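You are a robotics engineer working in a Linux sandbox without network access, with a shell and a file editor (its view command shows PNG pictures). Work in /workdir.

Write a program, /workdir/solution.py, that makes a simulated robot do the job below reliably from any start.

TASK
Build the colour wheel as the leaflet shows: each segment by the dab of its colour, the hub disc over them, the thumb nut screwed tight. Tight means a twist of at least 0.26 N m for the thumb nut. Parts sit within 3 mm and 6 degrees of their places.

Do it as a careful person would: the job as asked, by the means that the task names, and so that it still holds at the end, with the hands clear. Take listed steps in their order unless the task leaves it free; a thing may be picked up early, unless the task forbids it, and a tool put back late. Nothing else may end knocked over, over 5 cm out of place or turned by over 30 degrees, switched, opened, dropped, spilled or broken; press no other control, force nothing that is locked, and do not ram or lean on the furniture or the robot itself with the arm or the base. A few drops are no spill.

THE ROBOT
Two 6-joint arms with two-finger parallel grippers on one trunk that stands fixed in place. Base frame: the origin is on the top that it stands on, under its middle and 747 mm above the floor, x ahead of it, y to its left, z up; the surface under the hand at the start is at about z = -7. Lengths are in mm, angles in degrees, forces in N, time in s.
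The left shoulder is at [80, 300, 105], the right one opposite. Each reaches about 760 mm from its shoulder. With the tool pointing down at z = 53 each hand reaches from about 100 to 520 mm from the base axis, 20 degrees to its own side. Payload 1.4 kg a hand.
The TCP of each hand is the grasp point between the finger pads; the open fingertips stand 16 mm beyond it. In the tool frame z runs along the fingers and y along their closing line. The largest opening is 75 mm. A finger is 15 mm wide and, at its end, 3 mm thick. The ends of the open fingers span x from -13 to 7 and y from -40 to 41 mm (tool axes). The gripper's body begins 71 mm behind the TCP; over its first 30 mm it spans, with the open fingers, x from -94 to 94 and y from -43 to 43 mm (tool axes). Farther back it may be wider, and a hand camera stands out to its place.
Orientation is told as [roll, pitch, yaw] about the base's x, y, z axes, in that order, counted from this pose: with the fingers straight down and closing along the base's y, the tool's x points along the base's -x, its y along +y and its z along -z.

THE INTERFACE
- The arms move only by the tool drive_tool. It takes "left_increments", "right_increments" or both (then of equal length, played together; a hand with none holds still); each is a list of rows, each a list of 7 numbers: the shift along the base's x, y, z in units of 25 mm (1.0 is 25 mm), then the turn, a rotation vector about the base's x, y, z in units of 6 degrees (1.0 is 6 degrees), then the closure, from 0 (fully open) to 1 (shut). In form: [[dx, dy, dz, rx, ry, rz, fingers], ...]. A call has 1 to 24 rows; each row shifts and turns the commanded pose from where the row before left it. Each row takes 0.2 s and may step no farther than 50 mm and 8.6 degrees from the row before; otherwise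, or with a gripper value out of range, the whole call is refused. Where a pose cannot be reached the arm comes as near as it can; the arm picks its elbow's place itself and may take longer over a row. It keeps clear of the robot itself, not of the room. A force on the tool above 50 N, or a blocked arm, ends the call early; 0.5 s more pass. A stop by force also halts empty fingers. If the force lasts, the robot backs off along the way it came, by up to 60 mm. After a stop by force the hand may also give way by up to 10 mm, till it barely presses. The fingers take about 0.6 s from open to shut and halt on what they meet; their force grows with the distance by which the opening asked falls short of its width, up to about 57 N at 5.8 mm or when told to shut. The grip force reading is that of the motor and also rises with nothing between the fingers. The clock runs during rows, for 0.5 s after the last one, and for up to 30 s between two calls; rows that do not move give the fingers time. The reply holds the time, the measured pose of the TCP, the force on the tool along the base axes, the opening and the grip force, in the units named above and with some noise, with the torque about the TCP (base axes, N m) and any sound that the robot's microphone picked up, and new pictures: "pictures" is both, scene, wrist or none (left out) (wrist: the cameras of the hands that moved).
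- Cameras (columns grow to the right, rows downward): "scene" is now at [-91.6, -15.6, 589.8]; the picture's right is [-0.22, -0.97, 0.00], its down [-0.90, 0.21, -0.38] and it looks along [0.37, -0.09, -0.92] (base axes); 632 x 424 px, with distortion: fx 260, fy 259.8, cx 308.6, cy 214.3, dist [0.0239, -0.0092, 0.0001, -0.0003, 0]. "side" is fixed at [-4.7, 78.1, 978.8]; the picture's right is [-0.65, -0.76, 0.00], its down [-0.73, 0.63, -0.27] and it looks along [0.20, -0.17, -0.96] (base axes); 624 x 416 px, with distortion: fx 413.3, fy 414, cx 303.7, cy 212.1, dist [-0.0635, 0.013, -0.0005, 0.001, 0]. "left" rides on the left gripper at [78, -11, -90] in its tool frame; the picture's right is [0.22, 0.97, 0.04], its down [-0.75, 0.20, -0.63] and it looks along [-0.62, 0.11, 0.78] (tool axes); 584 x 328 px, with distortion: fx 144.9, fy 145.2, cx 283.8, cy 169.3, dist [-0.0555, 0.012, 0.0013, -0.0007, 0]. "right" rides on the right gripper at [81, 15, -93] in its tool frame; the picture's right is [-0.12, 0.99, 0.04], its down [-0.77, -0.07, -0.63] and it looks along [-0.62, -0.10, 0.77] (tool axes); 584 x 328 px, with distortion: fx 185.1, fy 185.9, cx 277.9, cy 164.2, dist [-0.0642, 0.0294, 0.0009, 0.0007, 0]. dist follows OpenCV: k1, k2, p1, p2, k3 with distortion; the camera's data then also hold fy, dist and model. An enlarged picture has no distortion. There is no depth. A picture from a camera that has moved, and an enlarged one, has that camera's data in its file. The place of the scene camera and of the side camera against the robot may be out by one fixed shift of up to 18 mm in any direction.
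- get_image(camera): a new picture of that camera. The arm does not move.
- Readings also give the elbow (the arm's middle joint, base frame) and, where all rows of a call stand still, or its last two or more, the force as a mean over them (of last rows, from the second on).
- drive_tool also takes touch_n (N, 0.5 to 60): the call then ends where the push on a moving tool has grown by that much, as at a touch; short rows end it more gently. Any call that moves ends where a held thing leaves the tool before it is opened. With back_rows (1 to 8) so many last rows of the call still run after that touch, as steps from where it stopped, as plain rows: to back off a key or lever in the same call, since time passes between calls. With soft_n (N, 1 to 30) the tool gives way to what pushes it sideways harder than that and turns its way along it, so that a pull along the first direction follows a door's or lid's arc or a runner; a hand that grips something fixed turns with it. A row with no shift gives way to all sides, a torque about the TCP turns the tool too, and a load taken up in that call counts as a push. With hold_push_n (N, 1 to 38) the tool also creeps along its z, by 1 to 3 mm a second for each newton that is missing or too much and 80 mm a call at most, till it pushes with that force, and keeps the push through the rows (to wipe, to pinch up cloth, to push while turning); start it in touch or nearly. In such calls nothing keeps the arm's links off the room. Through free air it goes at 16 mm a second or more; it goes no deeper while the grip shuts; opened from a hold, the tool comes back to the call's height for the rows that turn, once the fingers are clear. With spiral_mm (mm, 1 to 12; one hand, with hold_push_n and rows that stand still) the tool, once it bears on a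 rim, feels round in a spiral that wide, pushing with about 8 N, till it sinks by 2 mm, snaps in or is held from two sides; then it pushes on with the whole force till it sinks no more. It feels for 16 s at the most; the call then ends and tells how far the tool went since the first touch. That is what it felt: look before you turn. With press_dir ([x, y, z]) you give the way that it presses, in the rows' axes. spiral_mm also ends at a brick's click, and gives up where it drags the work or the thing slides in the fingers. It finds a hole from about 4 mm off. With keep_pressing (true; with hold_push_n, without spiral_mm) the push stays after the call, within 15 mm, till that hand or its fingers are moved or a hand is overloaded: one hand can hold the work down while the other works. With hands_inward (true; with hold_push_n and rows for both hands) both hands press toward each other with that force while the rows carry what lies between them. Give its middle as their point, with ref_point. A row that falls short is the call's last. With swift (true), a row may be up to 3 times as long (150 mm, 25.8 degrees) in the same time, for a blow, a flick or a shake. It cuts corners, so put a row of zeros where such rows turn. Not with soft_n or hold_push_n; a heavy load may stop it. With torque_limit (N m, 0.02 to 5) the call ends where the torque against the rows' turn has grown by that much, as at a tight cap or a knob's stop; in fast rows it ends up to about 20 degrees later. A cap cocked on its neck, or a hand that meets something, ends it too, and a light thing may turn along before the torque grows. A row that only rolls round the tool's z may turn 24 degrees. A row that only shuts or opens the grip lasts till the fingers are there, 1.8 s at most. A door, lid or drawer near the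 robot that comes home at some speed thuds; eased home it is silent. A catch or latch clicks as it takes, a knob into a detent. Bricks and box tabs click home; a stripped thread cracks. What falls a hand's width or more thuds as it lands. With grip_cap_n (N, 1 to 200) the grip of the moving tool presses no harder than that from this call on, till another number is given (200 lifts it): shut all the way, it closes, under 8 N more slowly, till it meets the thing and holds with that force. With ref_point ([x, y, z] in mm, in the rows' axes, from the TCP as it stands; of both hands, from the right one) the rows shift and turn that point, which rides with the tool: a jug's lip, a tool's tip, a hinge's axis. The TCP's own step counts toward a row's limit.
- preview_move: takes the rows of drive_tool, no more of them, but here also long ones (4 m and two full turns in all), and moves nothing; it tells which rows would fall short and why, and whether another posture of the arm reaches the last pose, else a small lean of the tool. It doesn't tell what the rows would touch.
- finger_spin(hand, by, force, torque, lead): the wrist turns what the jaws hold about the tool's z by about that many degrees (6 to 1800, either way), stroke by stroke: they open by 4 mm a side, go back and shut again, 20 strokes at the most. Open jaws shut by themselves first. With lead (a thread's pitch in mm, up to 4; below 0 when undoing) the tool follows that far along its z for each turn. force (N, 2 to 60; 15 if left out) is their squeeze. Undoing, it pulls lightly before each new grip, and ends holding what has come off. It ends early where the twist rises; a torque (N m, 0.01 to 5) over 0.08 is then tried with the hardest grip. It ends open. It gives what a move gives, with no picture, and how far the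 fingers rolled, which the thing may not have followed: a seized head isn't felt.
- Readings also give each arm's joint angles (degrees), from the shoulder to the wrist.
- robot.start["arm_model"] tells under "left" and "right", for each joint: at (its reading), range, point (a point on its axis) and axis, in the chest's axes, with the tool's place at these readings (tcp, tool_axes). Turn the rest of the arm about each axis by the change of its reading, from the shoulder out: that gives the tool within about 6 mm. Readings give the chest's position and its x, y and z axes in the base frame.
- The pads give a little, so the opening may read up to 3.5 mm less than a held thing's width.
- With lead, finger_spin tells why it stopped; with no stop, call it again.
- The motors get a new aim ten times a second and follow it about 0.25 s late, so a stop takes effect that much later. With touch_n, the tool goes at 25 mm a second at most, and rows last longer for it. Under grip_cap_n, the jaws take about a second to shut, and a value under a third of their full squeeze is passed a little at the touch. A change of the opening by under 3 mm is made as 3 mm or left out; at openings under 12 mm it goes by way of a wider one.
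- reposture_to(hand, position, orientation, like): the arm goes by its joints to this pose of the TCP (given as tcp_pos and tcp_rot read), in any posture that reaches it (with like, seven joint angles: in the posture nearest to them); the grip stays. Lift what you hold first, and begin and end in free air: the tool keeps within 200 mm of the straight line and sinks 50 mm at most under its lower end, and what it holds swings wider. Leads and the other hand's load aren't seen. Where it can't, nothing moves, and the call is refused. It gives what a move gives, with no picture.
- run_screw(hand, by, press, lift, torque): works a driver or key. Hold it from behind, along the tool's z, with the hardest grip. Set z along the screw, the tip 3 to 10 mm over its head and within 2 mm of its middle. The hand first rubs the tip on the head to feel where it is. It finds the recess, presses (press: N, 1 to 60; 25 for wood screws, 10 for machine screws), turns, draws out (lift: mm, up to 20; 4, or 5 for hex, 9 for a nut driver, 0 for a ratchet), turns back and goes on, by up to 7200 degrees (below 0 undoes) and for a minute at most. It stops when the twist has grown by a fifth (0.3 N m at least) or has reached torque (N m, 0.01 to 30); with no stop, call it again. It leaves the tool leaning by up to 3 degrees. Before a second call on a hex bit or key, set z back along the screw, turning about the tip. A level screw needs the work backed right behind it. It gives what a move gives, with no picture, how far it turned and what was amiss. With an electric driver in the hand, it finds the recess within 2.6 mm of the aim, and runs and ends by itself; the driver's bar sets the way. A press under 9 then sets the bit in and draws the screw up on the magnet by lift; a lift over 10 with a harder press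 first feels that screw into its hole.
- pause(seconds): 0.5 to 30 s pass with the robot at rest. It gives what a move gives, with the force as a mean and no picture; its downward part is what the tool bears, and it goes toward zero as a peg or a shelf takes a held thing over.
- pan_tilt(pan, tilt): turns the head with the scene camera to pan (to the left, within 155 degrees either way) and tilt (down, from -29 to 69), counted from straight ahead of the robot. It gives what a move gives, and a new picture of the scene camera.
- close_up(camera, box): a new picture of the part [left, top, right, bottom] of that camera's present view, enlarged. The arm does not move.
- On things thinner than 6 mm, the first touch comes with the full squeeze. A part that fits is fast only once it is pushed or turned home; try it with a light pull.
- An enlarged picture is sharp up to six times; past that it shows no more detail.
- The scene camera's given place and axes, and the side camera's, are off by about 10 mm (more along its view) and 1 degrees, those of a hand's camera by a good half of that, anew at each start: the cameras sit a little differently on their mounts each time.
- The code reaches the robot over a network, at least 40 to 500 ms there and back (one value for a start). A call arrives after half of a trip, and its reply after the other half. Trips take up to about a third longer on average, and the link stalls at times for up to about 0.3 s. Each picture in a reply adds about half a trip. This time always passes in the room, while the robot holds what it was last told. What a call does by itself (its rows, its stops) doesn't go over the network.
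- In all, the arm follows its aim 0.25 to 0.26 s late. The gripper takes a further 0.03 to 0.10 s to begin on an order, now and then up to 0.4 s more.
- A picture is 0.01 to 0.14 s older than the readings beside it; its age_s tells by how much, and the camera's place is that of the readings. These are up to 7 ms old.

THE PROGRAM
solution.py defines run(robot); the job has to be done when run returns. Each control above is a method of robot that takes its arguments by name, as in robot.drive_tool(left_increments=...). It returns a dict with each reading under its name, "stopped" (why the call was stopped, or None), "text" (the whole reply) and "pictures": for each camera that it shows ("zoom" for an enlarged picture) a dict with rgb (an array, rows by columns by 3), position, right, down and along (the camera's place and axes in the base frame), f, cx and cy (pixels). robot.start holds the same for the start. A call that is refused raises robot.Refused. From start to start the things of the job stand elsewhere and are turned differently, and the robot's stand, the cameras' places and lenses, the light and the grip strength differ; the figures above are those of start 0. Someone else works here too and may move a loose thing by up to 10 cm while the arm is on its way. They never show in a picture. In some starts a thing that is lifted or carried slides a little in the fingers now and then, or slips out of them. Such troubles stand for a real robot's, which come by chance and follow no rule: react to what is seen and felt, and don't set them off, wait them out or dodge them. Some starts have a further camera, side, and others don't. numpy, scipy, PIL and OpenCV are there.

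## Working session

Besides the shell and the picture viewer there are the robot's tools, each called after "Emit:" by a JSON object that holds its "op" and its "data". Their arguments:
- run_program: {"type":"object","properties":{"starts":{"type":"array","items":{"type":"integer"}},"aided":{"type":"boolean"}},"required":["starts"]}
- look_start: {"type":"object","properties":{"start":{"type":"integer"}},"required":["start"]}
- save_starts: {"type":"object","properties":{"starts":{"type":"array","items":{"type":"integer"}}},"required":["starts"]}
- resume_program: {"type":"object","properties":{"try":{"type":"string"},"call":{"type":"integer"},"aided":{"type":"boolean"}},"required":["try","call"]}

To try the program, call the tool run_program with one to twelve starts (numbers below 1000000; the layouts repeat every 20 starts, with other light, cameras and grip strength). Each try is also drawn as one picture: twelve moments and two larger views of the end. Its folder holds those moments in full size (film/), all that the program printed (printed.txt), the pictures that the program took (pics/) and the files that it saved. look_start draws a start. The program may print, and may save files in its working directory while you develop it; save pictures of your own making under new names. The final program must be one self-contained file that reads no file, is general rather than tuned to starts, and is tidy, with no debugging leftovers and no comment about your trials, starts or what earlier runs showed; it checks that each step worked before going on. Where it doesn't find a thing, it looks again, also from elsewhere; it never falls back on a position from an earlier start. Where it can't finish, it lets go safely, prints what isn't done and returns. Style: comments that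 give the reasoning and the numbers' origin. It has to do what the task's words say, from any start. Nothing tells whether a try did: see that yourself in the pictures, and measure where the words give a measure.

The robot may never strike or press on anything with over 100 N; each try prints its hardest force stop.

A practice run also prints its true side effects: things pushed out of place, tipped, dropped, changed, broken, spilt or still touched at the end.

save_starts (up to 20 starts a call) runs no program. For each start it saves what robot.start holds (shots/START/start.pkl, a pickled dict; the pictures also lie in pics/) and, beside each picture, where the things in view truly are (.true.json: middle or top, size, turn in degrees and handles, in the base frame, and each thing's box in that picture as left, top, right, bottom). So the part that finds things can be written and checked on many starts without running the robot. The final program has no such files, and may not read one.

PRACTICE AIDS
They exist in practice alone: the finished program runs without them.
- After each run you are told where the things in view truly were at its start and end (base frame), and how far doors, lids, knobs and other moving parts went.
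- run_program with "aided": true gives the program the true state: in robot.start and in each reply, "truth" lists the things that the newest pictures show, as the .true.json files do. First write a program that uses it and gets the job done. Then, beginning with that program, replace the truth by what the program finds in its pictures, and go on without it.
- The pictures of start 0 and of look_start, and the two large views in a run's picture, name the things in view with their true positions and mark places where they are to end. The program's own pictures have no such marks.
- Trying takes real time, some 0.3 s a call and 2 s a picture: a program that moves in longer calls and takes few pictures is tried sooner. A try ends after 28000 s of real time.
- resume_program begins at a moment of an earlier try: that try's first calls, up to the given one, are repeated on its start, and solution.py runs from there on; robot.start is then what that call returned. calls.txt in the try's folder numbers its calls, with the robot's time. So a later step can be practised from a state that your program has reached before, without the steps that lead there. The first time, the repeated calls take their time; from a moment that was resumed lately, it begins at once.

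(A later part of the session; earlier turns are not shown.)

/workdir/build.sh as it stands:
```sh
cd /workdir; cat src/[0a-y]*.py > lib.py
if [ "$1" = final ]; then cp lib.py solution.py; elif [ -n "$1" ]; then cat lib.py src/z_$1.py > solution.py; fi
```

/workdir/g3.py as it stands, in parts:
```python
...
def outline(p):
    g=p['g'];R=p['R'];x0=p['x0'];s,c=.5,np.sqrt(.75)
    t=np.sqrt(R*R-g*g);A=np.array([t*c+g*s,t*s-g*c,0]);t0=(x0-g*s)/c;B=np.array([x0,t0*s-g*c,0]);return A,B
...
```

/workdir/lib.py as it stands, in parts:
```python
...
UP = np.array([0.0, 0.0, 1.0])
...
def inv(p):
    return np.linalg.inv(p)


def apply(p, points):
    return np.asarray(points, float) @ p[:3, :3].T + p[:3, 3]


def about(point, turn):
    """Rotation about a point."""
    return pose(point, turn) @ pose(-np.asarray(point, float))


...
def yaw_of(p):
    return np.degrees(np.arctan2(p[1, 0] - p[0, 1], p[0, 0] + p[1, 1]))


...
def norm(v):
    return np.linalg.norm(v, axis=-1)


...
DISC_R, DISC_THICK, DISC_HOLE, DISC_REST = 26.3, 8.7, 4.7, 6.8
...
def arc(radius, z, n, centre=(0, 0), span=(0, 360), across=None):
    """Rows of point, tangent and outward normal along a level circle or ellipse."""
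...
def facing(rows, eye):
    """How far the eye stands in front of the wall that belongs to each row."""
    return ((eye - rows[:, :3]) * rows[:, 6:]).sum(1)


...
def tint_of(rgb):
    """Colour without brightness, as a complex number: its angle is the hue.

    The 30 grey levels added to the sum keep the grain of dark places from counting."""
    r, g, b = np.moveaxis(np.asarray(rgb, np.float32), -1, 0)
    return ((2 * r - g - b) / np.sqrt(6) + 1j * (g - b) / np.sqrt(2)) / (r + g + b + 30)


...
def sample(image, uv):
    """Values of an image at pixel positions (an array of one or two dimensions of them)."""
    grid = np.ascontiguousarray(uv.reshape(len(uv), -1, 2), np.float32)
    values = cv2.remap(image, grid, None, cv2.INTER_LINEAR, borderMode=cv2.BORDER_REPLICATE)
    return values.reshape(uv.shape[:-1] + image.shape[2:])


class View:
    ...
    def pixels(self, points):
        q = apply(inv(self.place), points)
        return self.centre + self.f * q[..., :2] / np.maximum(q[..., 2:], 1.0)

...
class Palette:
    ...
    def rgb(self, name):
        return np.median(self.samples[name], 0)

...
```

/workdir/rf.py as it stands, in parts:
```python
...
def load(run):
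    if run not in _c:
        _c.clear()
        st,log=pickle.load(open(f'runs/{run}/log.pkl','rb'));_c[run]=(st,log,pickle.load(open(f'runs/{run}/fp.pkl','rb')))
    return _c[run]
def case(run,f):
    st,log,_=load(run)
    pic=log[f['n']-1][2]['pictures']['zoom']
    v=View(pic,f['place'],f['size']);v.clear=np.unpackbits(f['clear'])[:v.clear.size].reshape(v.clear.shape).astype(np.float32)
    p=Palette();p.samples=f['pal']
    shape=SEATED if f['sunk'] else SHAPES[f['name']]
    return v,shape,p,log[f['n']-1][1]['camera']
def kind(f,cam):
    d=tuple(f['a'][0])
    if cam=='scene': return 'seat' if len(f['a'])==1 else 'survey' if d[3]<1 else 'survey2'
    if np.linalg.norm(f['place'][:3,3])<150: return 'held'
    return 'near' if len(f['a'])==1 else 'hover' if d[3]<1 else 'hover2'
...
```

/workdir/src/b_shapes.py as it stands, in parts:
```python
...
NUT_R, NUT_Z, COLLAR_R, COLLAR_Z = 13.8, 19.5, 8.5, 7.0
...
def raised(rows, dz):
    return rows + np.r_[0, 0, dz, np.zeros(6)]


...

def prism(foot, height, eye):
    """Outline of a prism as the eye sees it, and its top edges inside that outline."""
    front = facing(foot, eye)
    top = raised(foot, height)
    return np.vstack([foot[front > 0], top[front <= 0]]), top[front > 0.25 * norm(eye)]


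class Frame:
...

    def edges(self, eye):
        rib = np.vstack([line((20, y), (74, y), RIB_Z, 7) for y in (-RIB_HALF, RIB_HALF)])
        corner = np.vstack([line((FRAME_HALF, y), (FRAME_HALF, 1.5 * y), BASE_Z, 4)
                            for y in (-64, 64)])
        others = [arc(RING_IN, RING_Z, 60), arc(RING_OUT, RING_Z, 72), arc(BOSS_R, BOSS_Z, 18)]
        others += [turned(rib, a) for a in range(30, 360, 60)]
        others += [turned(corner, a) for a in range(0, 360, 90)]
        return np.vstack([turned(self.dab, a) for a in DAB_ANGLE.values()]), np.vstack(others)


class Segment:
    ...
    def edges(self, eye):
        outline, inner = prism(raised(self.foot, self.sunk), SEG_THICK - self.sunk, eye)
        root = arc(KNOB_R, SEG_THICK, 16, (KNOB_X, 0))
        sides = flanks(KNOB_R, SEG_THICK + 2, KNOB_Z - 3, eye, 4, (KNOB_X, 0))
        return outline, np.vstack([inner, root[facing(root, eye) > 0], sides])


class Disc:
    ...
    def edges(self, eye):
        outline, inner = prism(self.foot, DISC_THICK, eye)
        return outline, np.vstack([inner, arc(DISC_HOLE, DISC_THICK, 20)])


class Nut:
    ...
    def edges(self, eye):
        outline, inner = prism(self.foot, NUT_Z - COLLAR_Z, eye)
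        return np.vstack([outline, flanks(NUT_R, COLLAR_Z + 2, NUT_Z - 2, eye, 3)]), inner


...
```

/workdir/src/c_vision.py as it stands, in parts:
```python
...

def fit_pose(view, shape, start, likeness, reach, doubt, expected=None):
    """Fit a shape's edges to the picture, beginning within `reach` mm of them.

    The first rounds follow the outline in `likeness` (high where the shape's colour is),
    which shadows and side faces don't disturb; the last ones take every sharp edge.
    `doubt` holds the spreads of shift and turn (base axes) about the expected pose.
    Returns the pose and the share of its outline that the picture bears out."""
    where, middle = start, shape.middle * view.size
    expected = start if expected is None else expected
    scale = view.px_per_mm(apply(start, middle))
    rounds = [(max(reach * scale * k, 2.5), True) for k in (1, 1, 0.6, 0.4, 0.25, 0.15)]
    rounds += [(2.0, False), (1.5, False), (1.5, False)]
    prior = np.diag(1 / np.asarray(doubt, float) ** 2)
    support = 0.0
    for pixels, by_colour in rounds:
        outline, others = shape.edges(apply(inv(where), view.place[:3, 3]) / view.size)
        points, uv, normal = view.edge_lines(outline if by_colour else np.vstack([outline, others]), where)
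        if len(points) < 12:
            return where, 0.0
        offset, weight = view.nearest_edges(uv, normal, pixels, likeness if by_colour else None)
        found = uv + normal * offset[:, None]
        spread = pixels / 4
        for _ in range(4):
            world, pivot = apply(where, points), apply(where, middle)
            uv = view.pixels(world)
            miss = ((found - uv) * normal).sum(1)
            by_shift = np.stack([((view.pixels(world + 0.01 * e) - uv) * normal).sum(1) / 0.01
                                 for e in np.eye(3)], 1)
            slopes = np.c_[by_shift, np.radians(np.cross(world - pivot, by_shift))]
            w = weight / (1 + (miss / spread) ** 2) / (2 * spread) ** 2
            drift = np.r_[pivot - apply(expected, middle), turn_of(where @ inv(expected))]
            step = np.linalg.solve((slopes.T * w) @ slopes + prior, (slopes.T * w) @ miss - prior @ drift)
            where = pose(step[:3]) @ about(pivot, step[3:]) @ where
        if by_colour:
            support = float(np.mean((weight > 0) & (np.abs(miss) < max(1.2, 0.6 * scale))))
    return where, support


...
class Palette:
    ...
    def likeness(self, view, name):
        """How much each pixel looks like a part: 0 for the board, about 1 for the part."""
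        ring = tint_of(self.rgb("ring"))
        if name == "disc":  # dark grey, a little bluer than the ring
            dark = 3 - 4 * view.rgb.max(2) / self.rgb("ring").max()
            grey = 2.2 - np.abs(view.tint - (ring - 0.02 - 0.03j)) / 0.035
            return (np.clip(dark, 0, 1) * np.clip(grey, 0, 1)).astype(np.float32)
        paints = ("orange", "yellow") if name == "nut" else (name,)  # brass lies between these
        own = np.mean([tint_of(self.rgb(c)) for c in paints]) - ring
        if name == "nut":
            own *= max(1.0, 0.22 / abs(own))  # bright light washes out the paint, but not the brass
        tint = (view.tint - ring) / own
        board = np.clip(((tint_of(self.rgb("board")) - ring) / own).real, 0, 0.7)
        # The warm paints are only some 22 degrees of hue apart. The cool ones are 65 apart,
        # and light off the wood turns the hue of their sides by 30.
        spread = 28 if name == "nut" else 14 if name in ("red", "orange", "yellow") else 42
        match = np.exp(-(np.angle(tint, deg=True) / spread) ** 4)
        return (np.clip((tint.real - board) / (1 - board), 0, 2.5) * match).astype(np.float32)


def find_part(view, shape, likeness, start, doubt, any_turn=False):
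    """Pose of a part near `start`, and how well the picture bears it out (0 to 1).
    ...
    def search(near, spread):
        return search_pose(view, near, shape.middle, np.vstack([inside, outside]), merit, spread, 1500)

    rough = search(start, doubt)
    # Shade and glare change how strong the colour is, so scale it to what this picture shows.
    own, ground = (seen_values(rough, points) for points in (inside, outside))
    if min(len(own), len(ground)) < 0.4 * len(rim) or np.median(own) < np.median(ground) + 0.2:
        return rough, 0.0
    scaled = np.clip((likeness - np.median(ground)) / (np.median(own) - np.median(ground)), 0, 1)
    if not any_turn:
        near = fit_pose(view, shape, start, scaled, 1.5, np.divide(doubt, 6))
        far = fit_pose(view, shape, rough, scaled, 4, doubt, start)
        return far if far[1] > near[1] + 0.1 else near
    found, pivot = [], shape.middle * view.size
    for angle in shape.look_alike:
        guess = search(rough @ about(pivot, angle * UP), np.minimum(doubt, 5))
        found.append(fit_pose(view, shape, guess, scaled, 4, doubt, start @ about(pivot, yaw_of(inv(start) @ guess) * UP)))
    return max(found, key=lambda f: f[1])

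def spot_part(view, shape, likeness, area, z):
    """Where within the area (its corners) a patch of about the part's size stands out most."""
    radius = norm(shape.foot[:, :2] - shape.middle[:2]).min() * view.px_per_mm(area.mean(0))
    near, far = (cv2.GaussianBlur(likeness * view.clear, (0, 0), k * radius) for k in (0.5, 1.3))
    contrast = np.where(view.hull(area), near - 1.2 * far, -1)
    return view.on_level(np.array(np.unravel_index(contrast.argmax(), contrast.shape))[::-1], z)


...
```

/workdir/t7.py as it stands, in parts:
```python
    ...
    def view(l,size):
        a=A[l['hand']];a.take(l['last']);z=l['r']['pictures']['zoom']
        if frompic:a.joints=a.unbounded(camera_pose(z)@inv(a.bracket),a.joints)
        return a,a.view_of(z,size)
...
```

```bash
cd /workdir && cat > s4.py <<'E'
from rf import *
import sys
def c(t): return f'{100*t.real:4.0f}{100*t.imag:4.0f}'
for d in sorted(glob.glob('runs/010_*')):
    run=d[5:];st,log,FP=load(run)
    for f in FP:
        if f['name']!='disc' or f['out'][1]<.28: continue
        v,sh,p,cam=case(run,f);w=f['out'][0];k=kind(f,cam)
        if k not in('held','near','survey'):continue
        def S(pts):
            uv=v.pixels(apply(w,pts*v.size));x=sample(v.rgb,uv)[sample(v.clear,uv)>.9];return x
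        eye=apply(inv(w),v.place[:3,3])
        top=S(arc(20,DISC_THICK,30)[:,:3]);o=top[np.argsort(top.sum(1))]
        sd=arc(DISC_R,4,30);side=np.median(S(sd[facing(sd,eye)>30][:,:3]),0)
        g=arc(DISC_R+3,0,30);gr=S(g[facing(g,eye)>30][:,:3]);gr=gr[gr.sum(1).argmin()]
        lo,hi=o[:5].mean(0),o[-5:].mean(0)
        print(run[9:].ljust(3),k.ljust(6),'ring',int(p.rgb('ring').max()),c(tint_of(p.rgb('ring'))),'| board',c(tint_of(p.rgb('board'))),*[f'| {n} {x.max():3.0f}{c(tint_of(x))}' for n,x in(('lo',lo),('hi',hi),('side',side),('out',gr))])
E
python s4.py
```

```text
1   survey ring 254    1   2 | board    8   7 | lo  87   0   1 | hi  94   1   0 | side  60   2   1 | out  80  10   7
1   near   ring 225    1   2 | board    7   6 | lo  51   3   2 | hi  82   2   1 | side  67   5   4 | out  91  12   9
1   held   ring 225    1   2 | board    7   6 | lo  32   3   2 | hi  78  -0   0 | side  51   2   2 | out  15  -2  13
1   held   ring 225    1   2 | board    7   6 | lo  33   3   2 | hi  79  -0   0 | side  49   3   1 | out  40   6   6
10  survey ring 232   -1  -0 | board    8   6 | lo  83   1  -1 | hi  91   1  -0 | side  48   2   1 | out  51   7   5
10  near   ring 254    1   1 | board   10   6 | lo  56   3   1 | hi  78   2  -0 | side  57   5   2 | out  90  10   7
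10  held   ring 254    1   1 | board   10   6 | lo  27   5   3 | hi  66   3   0 | side  47   4   2 | out  77   6  -8
10  survey ring 232   -1  -0 | board    8   6 | lo  92   2  -0 | hi 199  14   3 | side  59   1   0 | out  18   6  -4
13  survey ring 252   -0   2 | board    9   6 | lo  85   1   0 | hi  93   1   0 | side  52   4   1 | out  56   8   6
13  near   ring 239    3   3 | board   10   6 | lo  49   4   1 | hi  80   2   1 | side  51   5   2 | out 104  10   6
13  held   ring 239    3   3 | board   10   6 | lo  21   5   3 | hi  54   2   1 | side  41   4   3 | out  69   6   5
13  held   ring 239    3   3 | board   10   6 | lo  20   5   3 | hi  55   2   1 | side  36   4   3 | out  19  -6  12
17  survey ring 230    6   2 | board   12   6 | lo  72   4  -0 | hi  81   3  -0 | side  44   6   3 | out  53  12   6
17  near   ring 231    5   2 | board   11   5 | lo  40   5   1 | hi  69   3  -1 | side  50   7   2 | out  82  14   6
17  held   ring 231    5   2 | board   11   5 | lo  30   4   1 | hi  80   3  -0 | side  51   6   1 | out  24  11   6
17  held   ring 231    5   2 | board   11   5 | lo  30   4   1 | hi  76   3   0 | side  47   5   1 | out  31  10   6
18  near   ring 203    3   5 | board    9   9 | lo  43   3   3 | hi  67   1   2 | side  50   4   4 | out 110  19  12
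18  held   ring 203    3   5 | board    9   9 | lo  20   4   5 | hi  42   2   2 | side  35   4   5 | out  36  11  15
18  held   ring 203    3   5 | board    9   9 | lo  22   4   5 | hi  46   2   3 | side  38   3   4 | out  50  16  22
19  survey ring 191    3   3 | board    8   7 | lo  58   1   0 | hi  65   1   0 | side  39   3   1 | out  49   8   6
19  near   ring 189    4   3 | board    9   7 | lo  41   3   2 | hi  63   1  -0 | side  55   4   2 | out  86  10   7
19  held   ring 189    4   3 | board    9   7 | lo  30   2   1 | hi  55   2   0 | side  41   4   2 | out  52  -8  -7
19  held   ring 189    4   3 | board    9   7 | lo  31   2   1 | hi  55   2   0 | side  39   4   2 | out  32  -5  -4
2   survey ring 235    2   4 | board    9   8 | lo  71   1   1 | hi  76   1   1 | side  48   2   3 | out  55   8   8
2   near   ring 205    0   3 | board    6   7 | lo  43  -0   1 | hi  71  -2  -0 | side  51   1   2 | out 107   6   7
2   held   ring 205    0   3 | board    6   7 | lo  17   1   2 | hi  44  -1   1 | side  35   1   2 | out  36   8  12
2   held   ring 205    0   3 | board    6   7 | lo  19   1   2 | hi  50  -1   1 | side  36   1   1 | out  34  -1  -1
4   survey ring 222    5   3 | board   11   7 | lo  67   3   1 | hi  73   3   1 | side  50   5   2 | out  57  10   6
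4   near   ring 226    6   3 | board   12   7 | lo  56   6   3 | hi  84   4   1 | side  72   5   2 | out 103  12   7
4   held   ring 226    6   3 | board   12   7 | lo  28   7   3 | hi  42   5   2 | side  39   7   3 | out  79  28   1
4   held   ring 226    6   3 | board   12   7 | lo  31   7   4 | hi  45   5   2 | side  40   6   3 | out  38  19  15
9   survey ring 237    2   1 | board   11   7 | lo  78   2  -0 | hi  86   3   0 | side  57   4   2 | out  66  10   6
9   near   ring 243    4   3 | board   11   7 | lo  54   5   2 | hi  85   3   0 | side  68   5   2 | out 127  12   7
9   held   ring 243    4   3 | board   11   7 | lo  29   6   4 | hi  59   4   1 | side  55   5   3 | out  36   7  -5
9   held   ring 243    4   3 | board   11   7 | lo  23   5   4 | hi  50   4   1 | side  43   5   2 | out  26   5  -4
```

```bash
cd /workdir && python - <<'E'
import re
p='src/c_vision.py';s=open(p).read()
s=s.replace('''        if name == "disc":  # dark grey, a little bluer than the ring
            dark = 3 - 4 * view.rgb.max(2) / self.rgb("ring").max()
            grey = 2.2 - np.abs(view.tint - (ring - 0.02 - 0.03j)) / 0.035
''','''        if name == "disc":  # dark grey; the wood tells the colour cast where the ring is burnt out
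            dark = 3 - 4 * view.rgb.max(2) / self.rgb("ring").max()
            grey = 2 - np.abs(view.tint - (ring + wood - 0.056 - 0.057j) / 2) / 0.033
''')
s=s.replace('''        ring = tint_of(self.rgb("ring"))
''','''        ring, wood = tint_of(self.rgb("ring")), tint_of(self.rgb("board"))
''').replace('''((tint_of(self.rgb("board")) - ring) / own)''','((wood - ring) / own)')
open(p,'w').write(s)
E
sh build.sh dev; cat > s5.py <<'E'
# replay all hand-camera fits; compare with the board level and the earlier result
from rf import *
import sys,collections,time
S=collections.defaultdict(list);t=time.time()
for d in sorted(glob.glob(f'runs/{sys.argv[1]}_*')):
    run=d[5:];st,log,FP=load(run);last=None
    for f in FP:
        cam=log[f['n']-1][1]['camera'];k=kind(f,cam);nm=f['name'] if f['name'] in('disc','nut') else 'seg'
        if k not in sys.argv[2].split(',') or f['out'][1]<.125: continue
        v,sh,p,cam=case(run,f)
        w,s=L.find_part(v,sh,p.likeness(v,f['name']),f['start'],*f['a'],**f['k'])
        h=apply(w,sh.handle*v.size)
        if k=='hover': e=h[2]-apply(f['start'],sh.handle*v.size)[2]
        elif k=='near': e=h[2]-last[2]
        elif k=='held': e=h[2]-16
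        else: e=h[2]-apply(f['start'],sh.handle*v.size)[2]
        last=h
        S[k,nm].append((s,run[9:],f['n'],f['name'][:3],e))
for k in sorted(S):
    v=sorted(S[k]);e=np.array([x[4] for x in v]);print(k,len(v),'sup %.2f'%np.median([x[0] for x in v]),' '.join(f'{x[0]:.2f}({x[1]}:{x[2]} {x[3]})' for x in v[:3]),f'| dz {e.mean():.1f} sd {e.std():.2f}',' '.join(f'{x[4]:.1f}({x[1]}:{x[2]} {x[3]})' for x in sorted(v,key=lambda x:-abs(x[4]-e.mean()))[:6]))
print(time.time()-t)
E
python s5.py 010 hover,near,held,seat
```

```text
('held', 'disc') 17 sup 0.91 0.77(10:213 dis) 0.82(2:181 dis) 0.84(4:210 dis) | dz 0.2 sd 0.47 0.9(2:179 dis) 0.8(2:181 dis) 0.8(4:208 dis) -0.4(1:182 dis) -0.4(19:186 dis) -0.4(1:180 dis)
('held', 'nut') 16 sup 1.00 0.93(1:210 nut) 0.93(9:214 nut) 0.94(4:234 nut) | dz 0.2 sd 0.71 1.7(13:216 nut) 1.6(13:214 nut) -0.7(4:232 nut) -0.7(4:234 nut) -0.7(19:212 nut) -0.7(19:214 nut)
('held', 'seg') 128 sup 0.98 0.75(13:167 pur) 0.80(10:191 pur) 0.85(10:193 pur) | dz -0.6 sd 0.98 3.8(2:43 red) 3.8(2:45 red) 1.7(1:43 red) 1.7(1:45 red) 1.4(4:68 ora) 1.4(4:70 ora)
('hover', 'disc') 11 sup 1.00 0.98(10:205 dis) 0.98(17:173 dis) 1.00(1:171 dis) | dz -1.7 sd 0.99 0.6(13:180 dis) -3.4(4:198 dis) -0.7(19:177 dis) -2.5(13:182 dis) -2.3(10:205 dis) -1.2(18:171 dis)
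('hover', 'nut') 9 sup 0.98 0.13(2:197 nut) 0.94(19:202 nut) 0.94(9:204 nut) | dz -0.9 sd 1.93 -4.3(13:207 nut) 1.5(18:197 nut) -3.1(1:198 nut) -2.9(9:204 nut) 0.9(17:201 nut) 0.8(2:197 nut)
('hover', 'seg') 74 sup 1.00 0.93(19:153 pur) 0.94(4:35 red) 0.95(4:82 yel) | dz 0.2 sd 4.53 17.2(6:61 red) 17.0(6:59 red) 16.3(6:183 blu) 16.2(6:181 blu) -7.3(10:151 pur) -7.1(10:181 pur)
('near', 'disc') 9 sup 1.00 0.96(10:207 dis) 0.98(17:175 dis) 0.98(19:179 dis) | dz 0.0 sd 0.80 -1.2(13:184 dis) 1.0(18:173 dis) -1.0(19:179 dis) -0.9(1:173 dis) 0.9(10:207 dis) 0.7(4:200 dis)
('near', 'nut') 8 sup 0.96 0.93(18:199 nut) 0.93(9:206 nut) 0.94(13:209 nut) | dz 1.3 sd 0.74 2.8(13:209 nut) 2.1(1:200 nut) 0.6(17:203 nut) 0.7(4:225 nut) 0.8(19:204 nut) 0.9(9:206 nut)
('near', 'seg') 69 sup 1.00 0.86(19:155 pur) 0.90(10:183 pur) 0.92(6:185 blu) | dz 0.8 sd 1.86 9.0(10:153 pur) 8.8(10:173 pur) 8.5(10:163 pur) 5.1(10:183 pur) 3.2(19:155 pur) -1.3(6:63 red)
('seat', 'disc') 8 sup 0.97 0.90(1:194 dis) 0.95(19:198 dis) 0.97(2:193 dis) | dz 0.0 sd 0.15 0.3(4:219 dis) -0.2(2:193 dis) -0.1(17:197 dis) 0.1(9:200 dis) 0.1(19:198 dis) -0.0(18:193 dis)
('seat', 'nut') 8 sup 0.94 0.91(13:296 nut) 0.93(18:296 nut) 0.93(9:290 nut) | dz -0.4 sd 0.06 -0.5(19:310 nut) -0.3(13:296 nut) -0.3(18:296 nut) -0.5(4:312 nut) -0.3(9:290 nut) -0.4(1:292 nut)
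('seat', 'seg') 61 sup 0.93 0.74(19:51 red) 0.74(2:52 red) 0.80(4:113 yel) | dz 0.7 sd 1.64 6.9(9:130 gre) 6.9(18:120 gre) 5.1(6:201 blu) 4.4(6:154 gre) 4.3(17:52 red) 3.1(6:55 red)
21.950538873672485
```

```bash
cd /workdir && python - <<'E'
p='src/b_shapes.py';s=open(p).read()
s=s.replace('''def prism(foot, height, eye):
    """Outline of a prism as the eye sees it, and its top edges inside that outline."""
    front = facing(foot, eye)
    top = raised(foot, height)
''','''def prism(foot, height, eye, shaded):
    """The edges at which a prism's colour ends, as the eye sees it, and its other edges.

    If its sides are `shaded`, only the top shows the colour."""
    front = facing(foot, eye)
    top = raised(foot, height)
    if shaded:
        return top, foot[front > 0.25 * norm(eye)]
''')
s=s.replace('def edges(self, eye):','def edges(self, eye, shaded=False):')
s=s.replace('SEG_THICK - self.sunk, eye)','SEG_THICK - self.sunk, eye, shaded)').replace('DISC_THICK, eye)','DISC_THICK, eye, shaded)').replace('NUT_Z - COLLAR_Z, eye)','NUT_Z - COLLAR_Z, eye, shaded)')
open(p,'w').write(s)
p='src/c_vision.py';s=open(p).read()
s=s.replace('reach, doubt, expected=None):','reach, doubt, expected=None, shaded=False):')
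s=s.replace('view.place[:3, 3]) / view.size)\n        points','view.place[:3, 3]) / view.size, shaded)\n        points')
s=s.replace('''    support = 0.0
''','''    support = {}
''').replace('''        if by_colour:
            support = float(np.mean((weight > 0) & (np.abs(miss) < max(1.2, 0.6 * scale))))
    return where, support
''','''        support[by_colour] = np.mean((weight > 0) & (np.abs(miss) < max(1.2, 0.6 * scale)))
    return where, float(np.sqrt(support[True] * support[False]))
''')
a=s.index('    if not any_turn:');b=s.index('def spot_part')
s=s[:a]+'''
    def fit(first, reach, spread, expected):
        spread = np.minimum(spread, [np.inf] * 5 + [np.inf if shape.look_alike[1:] else 0.1])
        return best_of(fit_pose(view, shape, first, scaled, reach, spread, expected, shaded) for shaded in (False, True))

    if not any_turn:
        near, far = fit(start, 1.5, np.divide(doubt, 6), start), fit(rough, 4, doubt, start)
        return far if far[1] > near[1] + 0.1 else near
    pivot = shape.middle * view.size
    guesses = [search(rough @ about(pivot, angle * UP), np.minimum(doubt, 5)) for angle in shape.look_alike]
    return best_of(fit(guess, 4, doubt, start @ about(pivot, yaw_of(inv(start) @ guess) * UP)) for guess in guesses)


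def best_of(finds):
    return max(finds, key=lambda find: find[1])


'''+s[b:]
open(p,'w').write(s)
E
sh build.sh dev; python s5.py 010 hover,near,held,seat
```

```text
('held', 'disc') 17 sup 0.94 0.86(2:181 dis) 0.87(10:213 dis) 0.89(4:210 dis) | dz 0.2 sd 0.47 0.9(2:179 dis) 0.8(2:181 dis) 0.8(4:208 dis) -0.4(1:182 dis) -0.4(19:186 dis) -0.4(1:180 dis)
('held', 'nut') 16 sup 0.88 0.82(1:208 nut) 0.82(9:214 nut) 0.83(1:210 nut) | dz 0.4 sd 0.65 1.7(13:216 nut) 1.6(13:214 nut) -0.7(19:214 nut) -0.7(19:212 nut) 1.0(9:216 nut) -0.1(2:214 nut)
('held', 'seg') 128 sup 0.98 0.89(10:193 pur) 0.90(13:99 yel) 0.91(17:114 gre) | dz -0.6 sd 0.98 3.8(2:43 red) 3.8(2:45 red) 1.7(1:43 red) 1.7(1:45 red) 1.4(4:68 ora) 1.4(4:70 ora)
('hover', 'disc') 11 sup 0.99 0.98(18:169 dis) 0.98(13:180 dis) 0.99(19:177 dis) | dz -2.0 sd 0.96 -0.5(18:171 dis) -0.5(18:169 dis) -3.4(13:182 dis) -3.3(13:180 dis) -3.1(1:171 dis) -1.3(9:178 dis)
('hover', 'nut') 9 sup 0.97 0.95(18:197 nut) 0.95(4:223 nut) 0.95(19:202 nut) | dz 0.3 sd 1.45 -2.0(13:207 nut) -1.9(9:204 nut) 2.1(18:197 nut) 2.0(17:201 nut) -0.8(1:198 nut) 1.0(4:223 nut)
('hover', 'seg') 74 sup 1.00 0.94(6:61 red) 0.94(18:124 blu) 0.95(4:35 red) | dz 0.6 sd 4.14 17.2(6:61 red) 17.0(6:59 red) 16.3(6:183 blu) 16.2(6:181 blu) -4.1(6:134 gre) -3.6(1:103 gre)
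('near', 'disc') 9 sup 1.00 0.98(10:207 dis) 0.99(19:179 dis) 0.99(17:175 dis) | dz 0.1 sd 0.23 -0.3(13:184 dis) -0.2(4:200 dis) 0.4(17:175 dis) 0.4(18:173 dis) 0.3(10:207 dis) 0.2(19:179 dis)
('near', 'nut') 8 sup 0.86 0.83(18:199 nut) 0.85(13:209 nut) 0.85(4:225 nut) | dz -0.0 sd 0.27 0.5(13:209 nut) -0.5(17:203 nut) 0.2(19:204 nut) -0.2(4:225 nut) 0.2(18:199 nut) -0.1(2:207 nut)
('near', 'seg') 69 sup 1.00 0.83(6:63 red) 0.87(6:185 blu) 0.89(19:155 pur) | dz 0.6 sd 0.85 4.0(10:153 pur) 3.2(19:155 pur) 3.0(10:183 pur) 2.9(10:163 pur) 2.7(10:173 pur) -1.3(6:63 red)
('seat', 'disc') 8 sup 0.97 0.93(1:194 dis) 0.96(13:203 dis) 0.96(4:219 dis) | dz 0.0 sd 0.16 0.3(4:219 dis) -0.2(2:193 dis) -0.1(17:197 dis) 0.1(19:198 dis) 0.1(9:200 dis) -0.0(18:193 dis)
('seat', 'nut') 8 sup 0.94 0.87(13:296 nut) 0.90(9:290 nut) 0.91(18:296 nut) | dz -0.4 sd 0.05 -0.5(19:310 nut) -0.3(18:296 nut) -0.4(9:290 nut) -0.5(13:296 nut) -0.5(4:312 nut) -0.4(2:309 nut)
('seat', 'seg') 61 sup 0.89 0.76(19:51 red) 0.77(17:52 red) 0.80(6:55 red) | dz 0.1 sd 0.21 0.6(18:120 gre) 0.5(9:130 gre) 0.5(6:154 gre) -0.3(1:99 yel) -0.3(4:171 blu) 0.4(18:100 yel)
30.881294012069702
```

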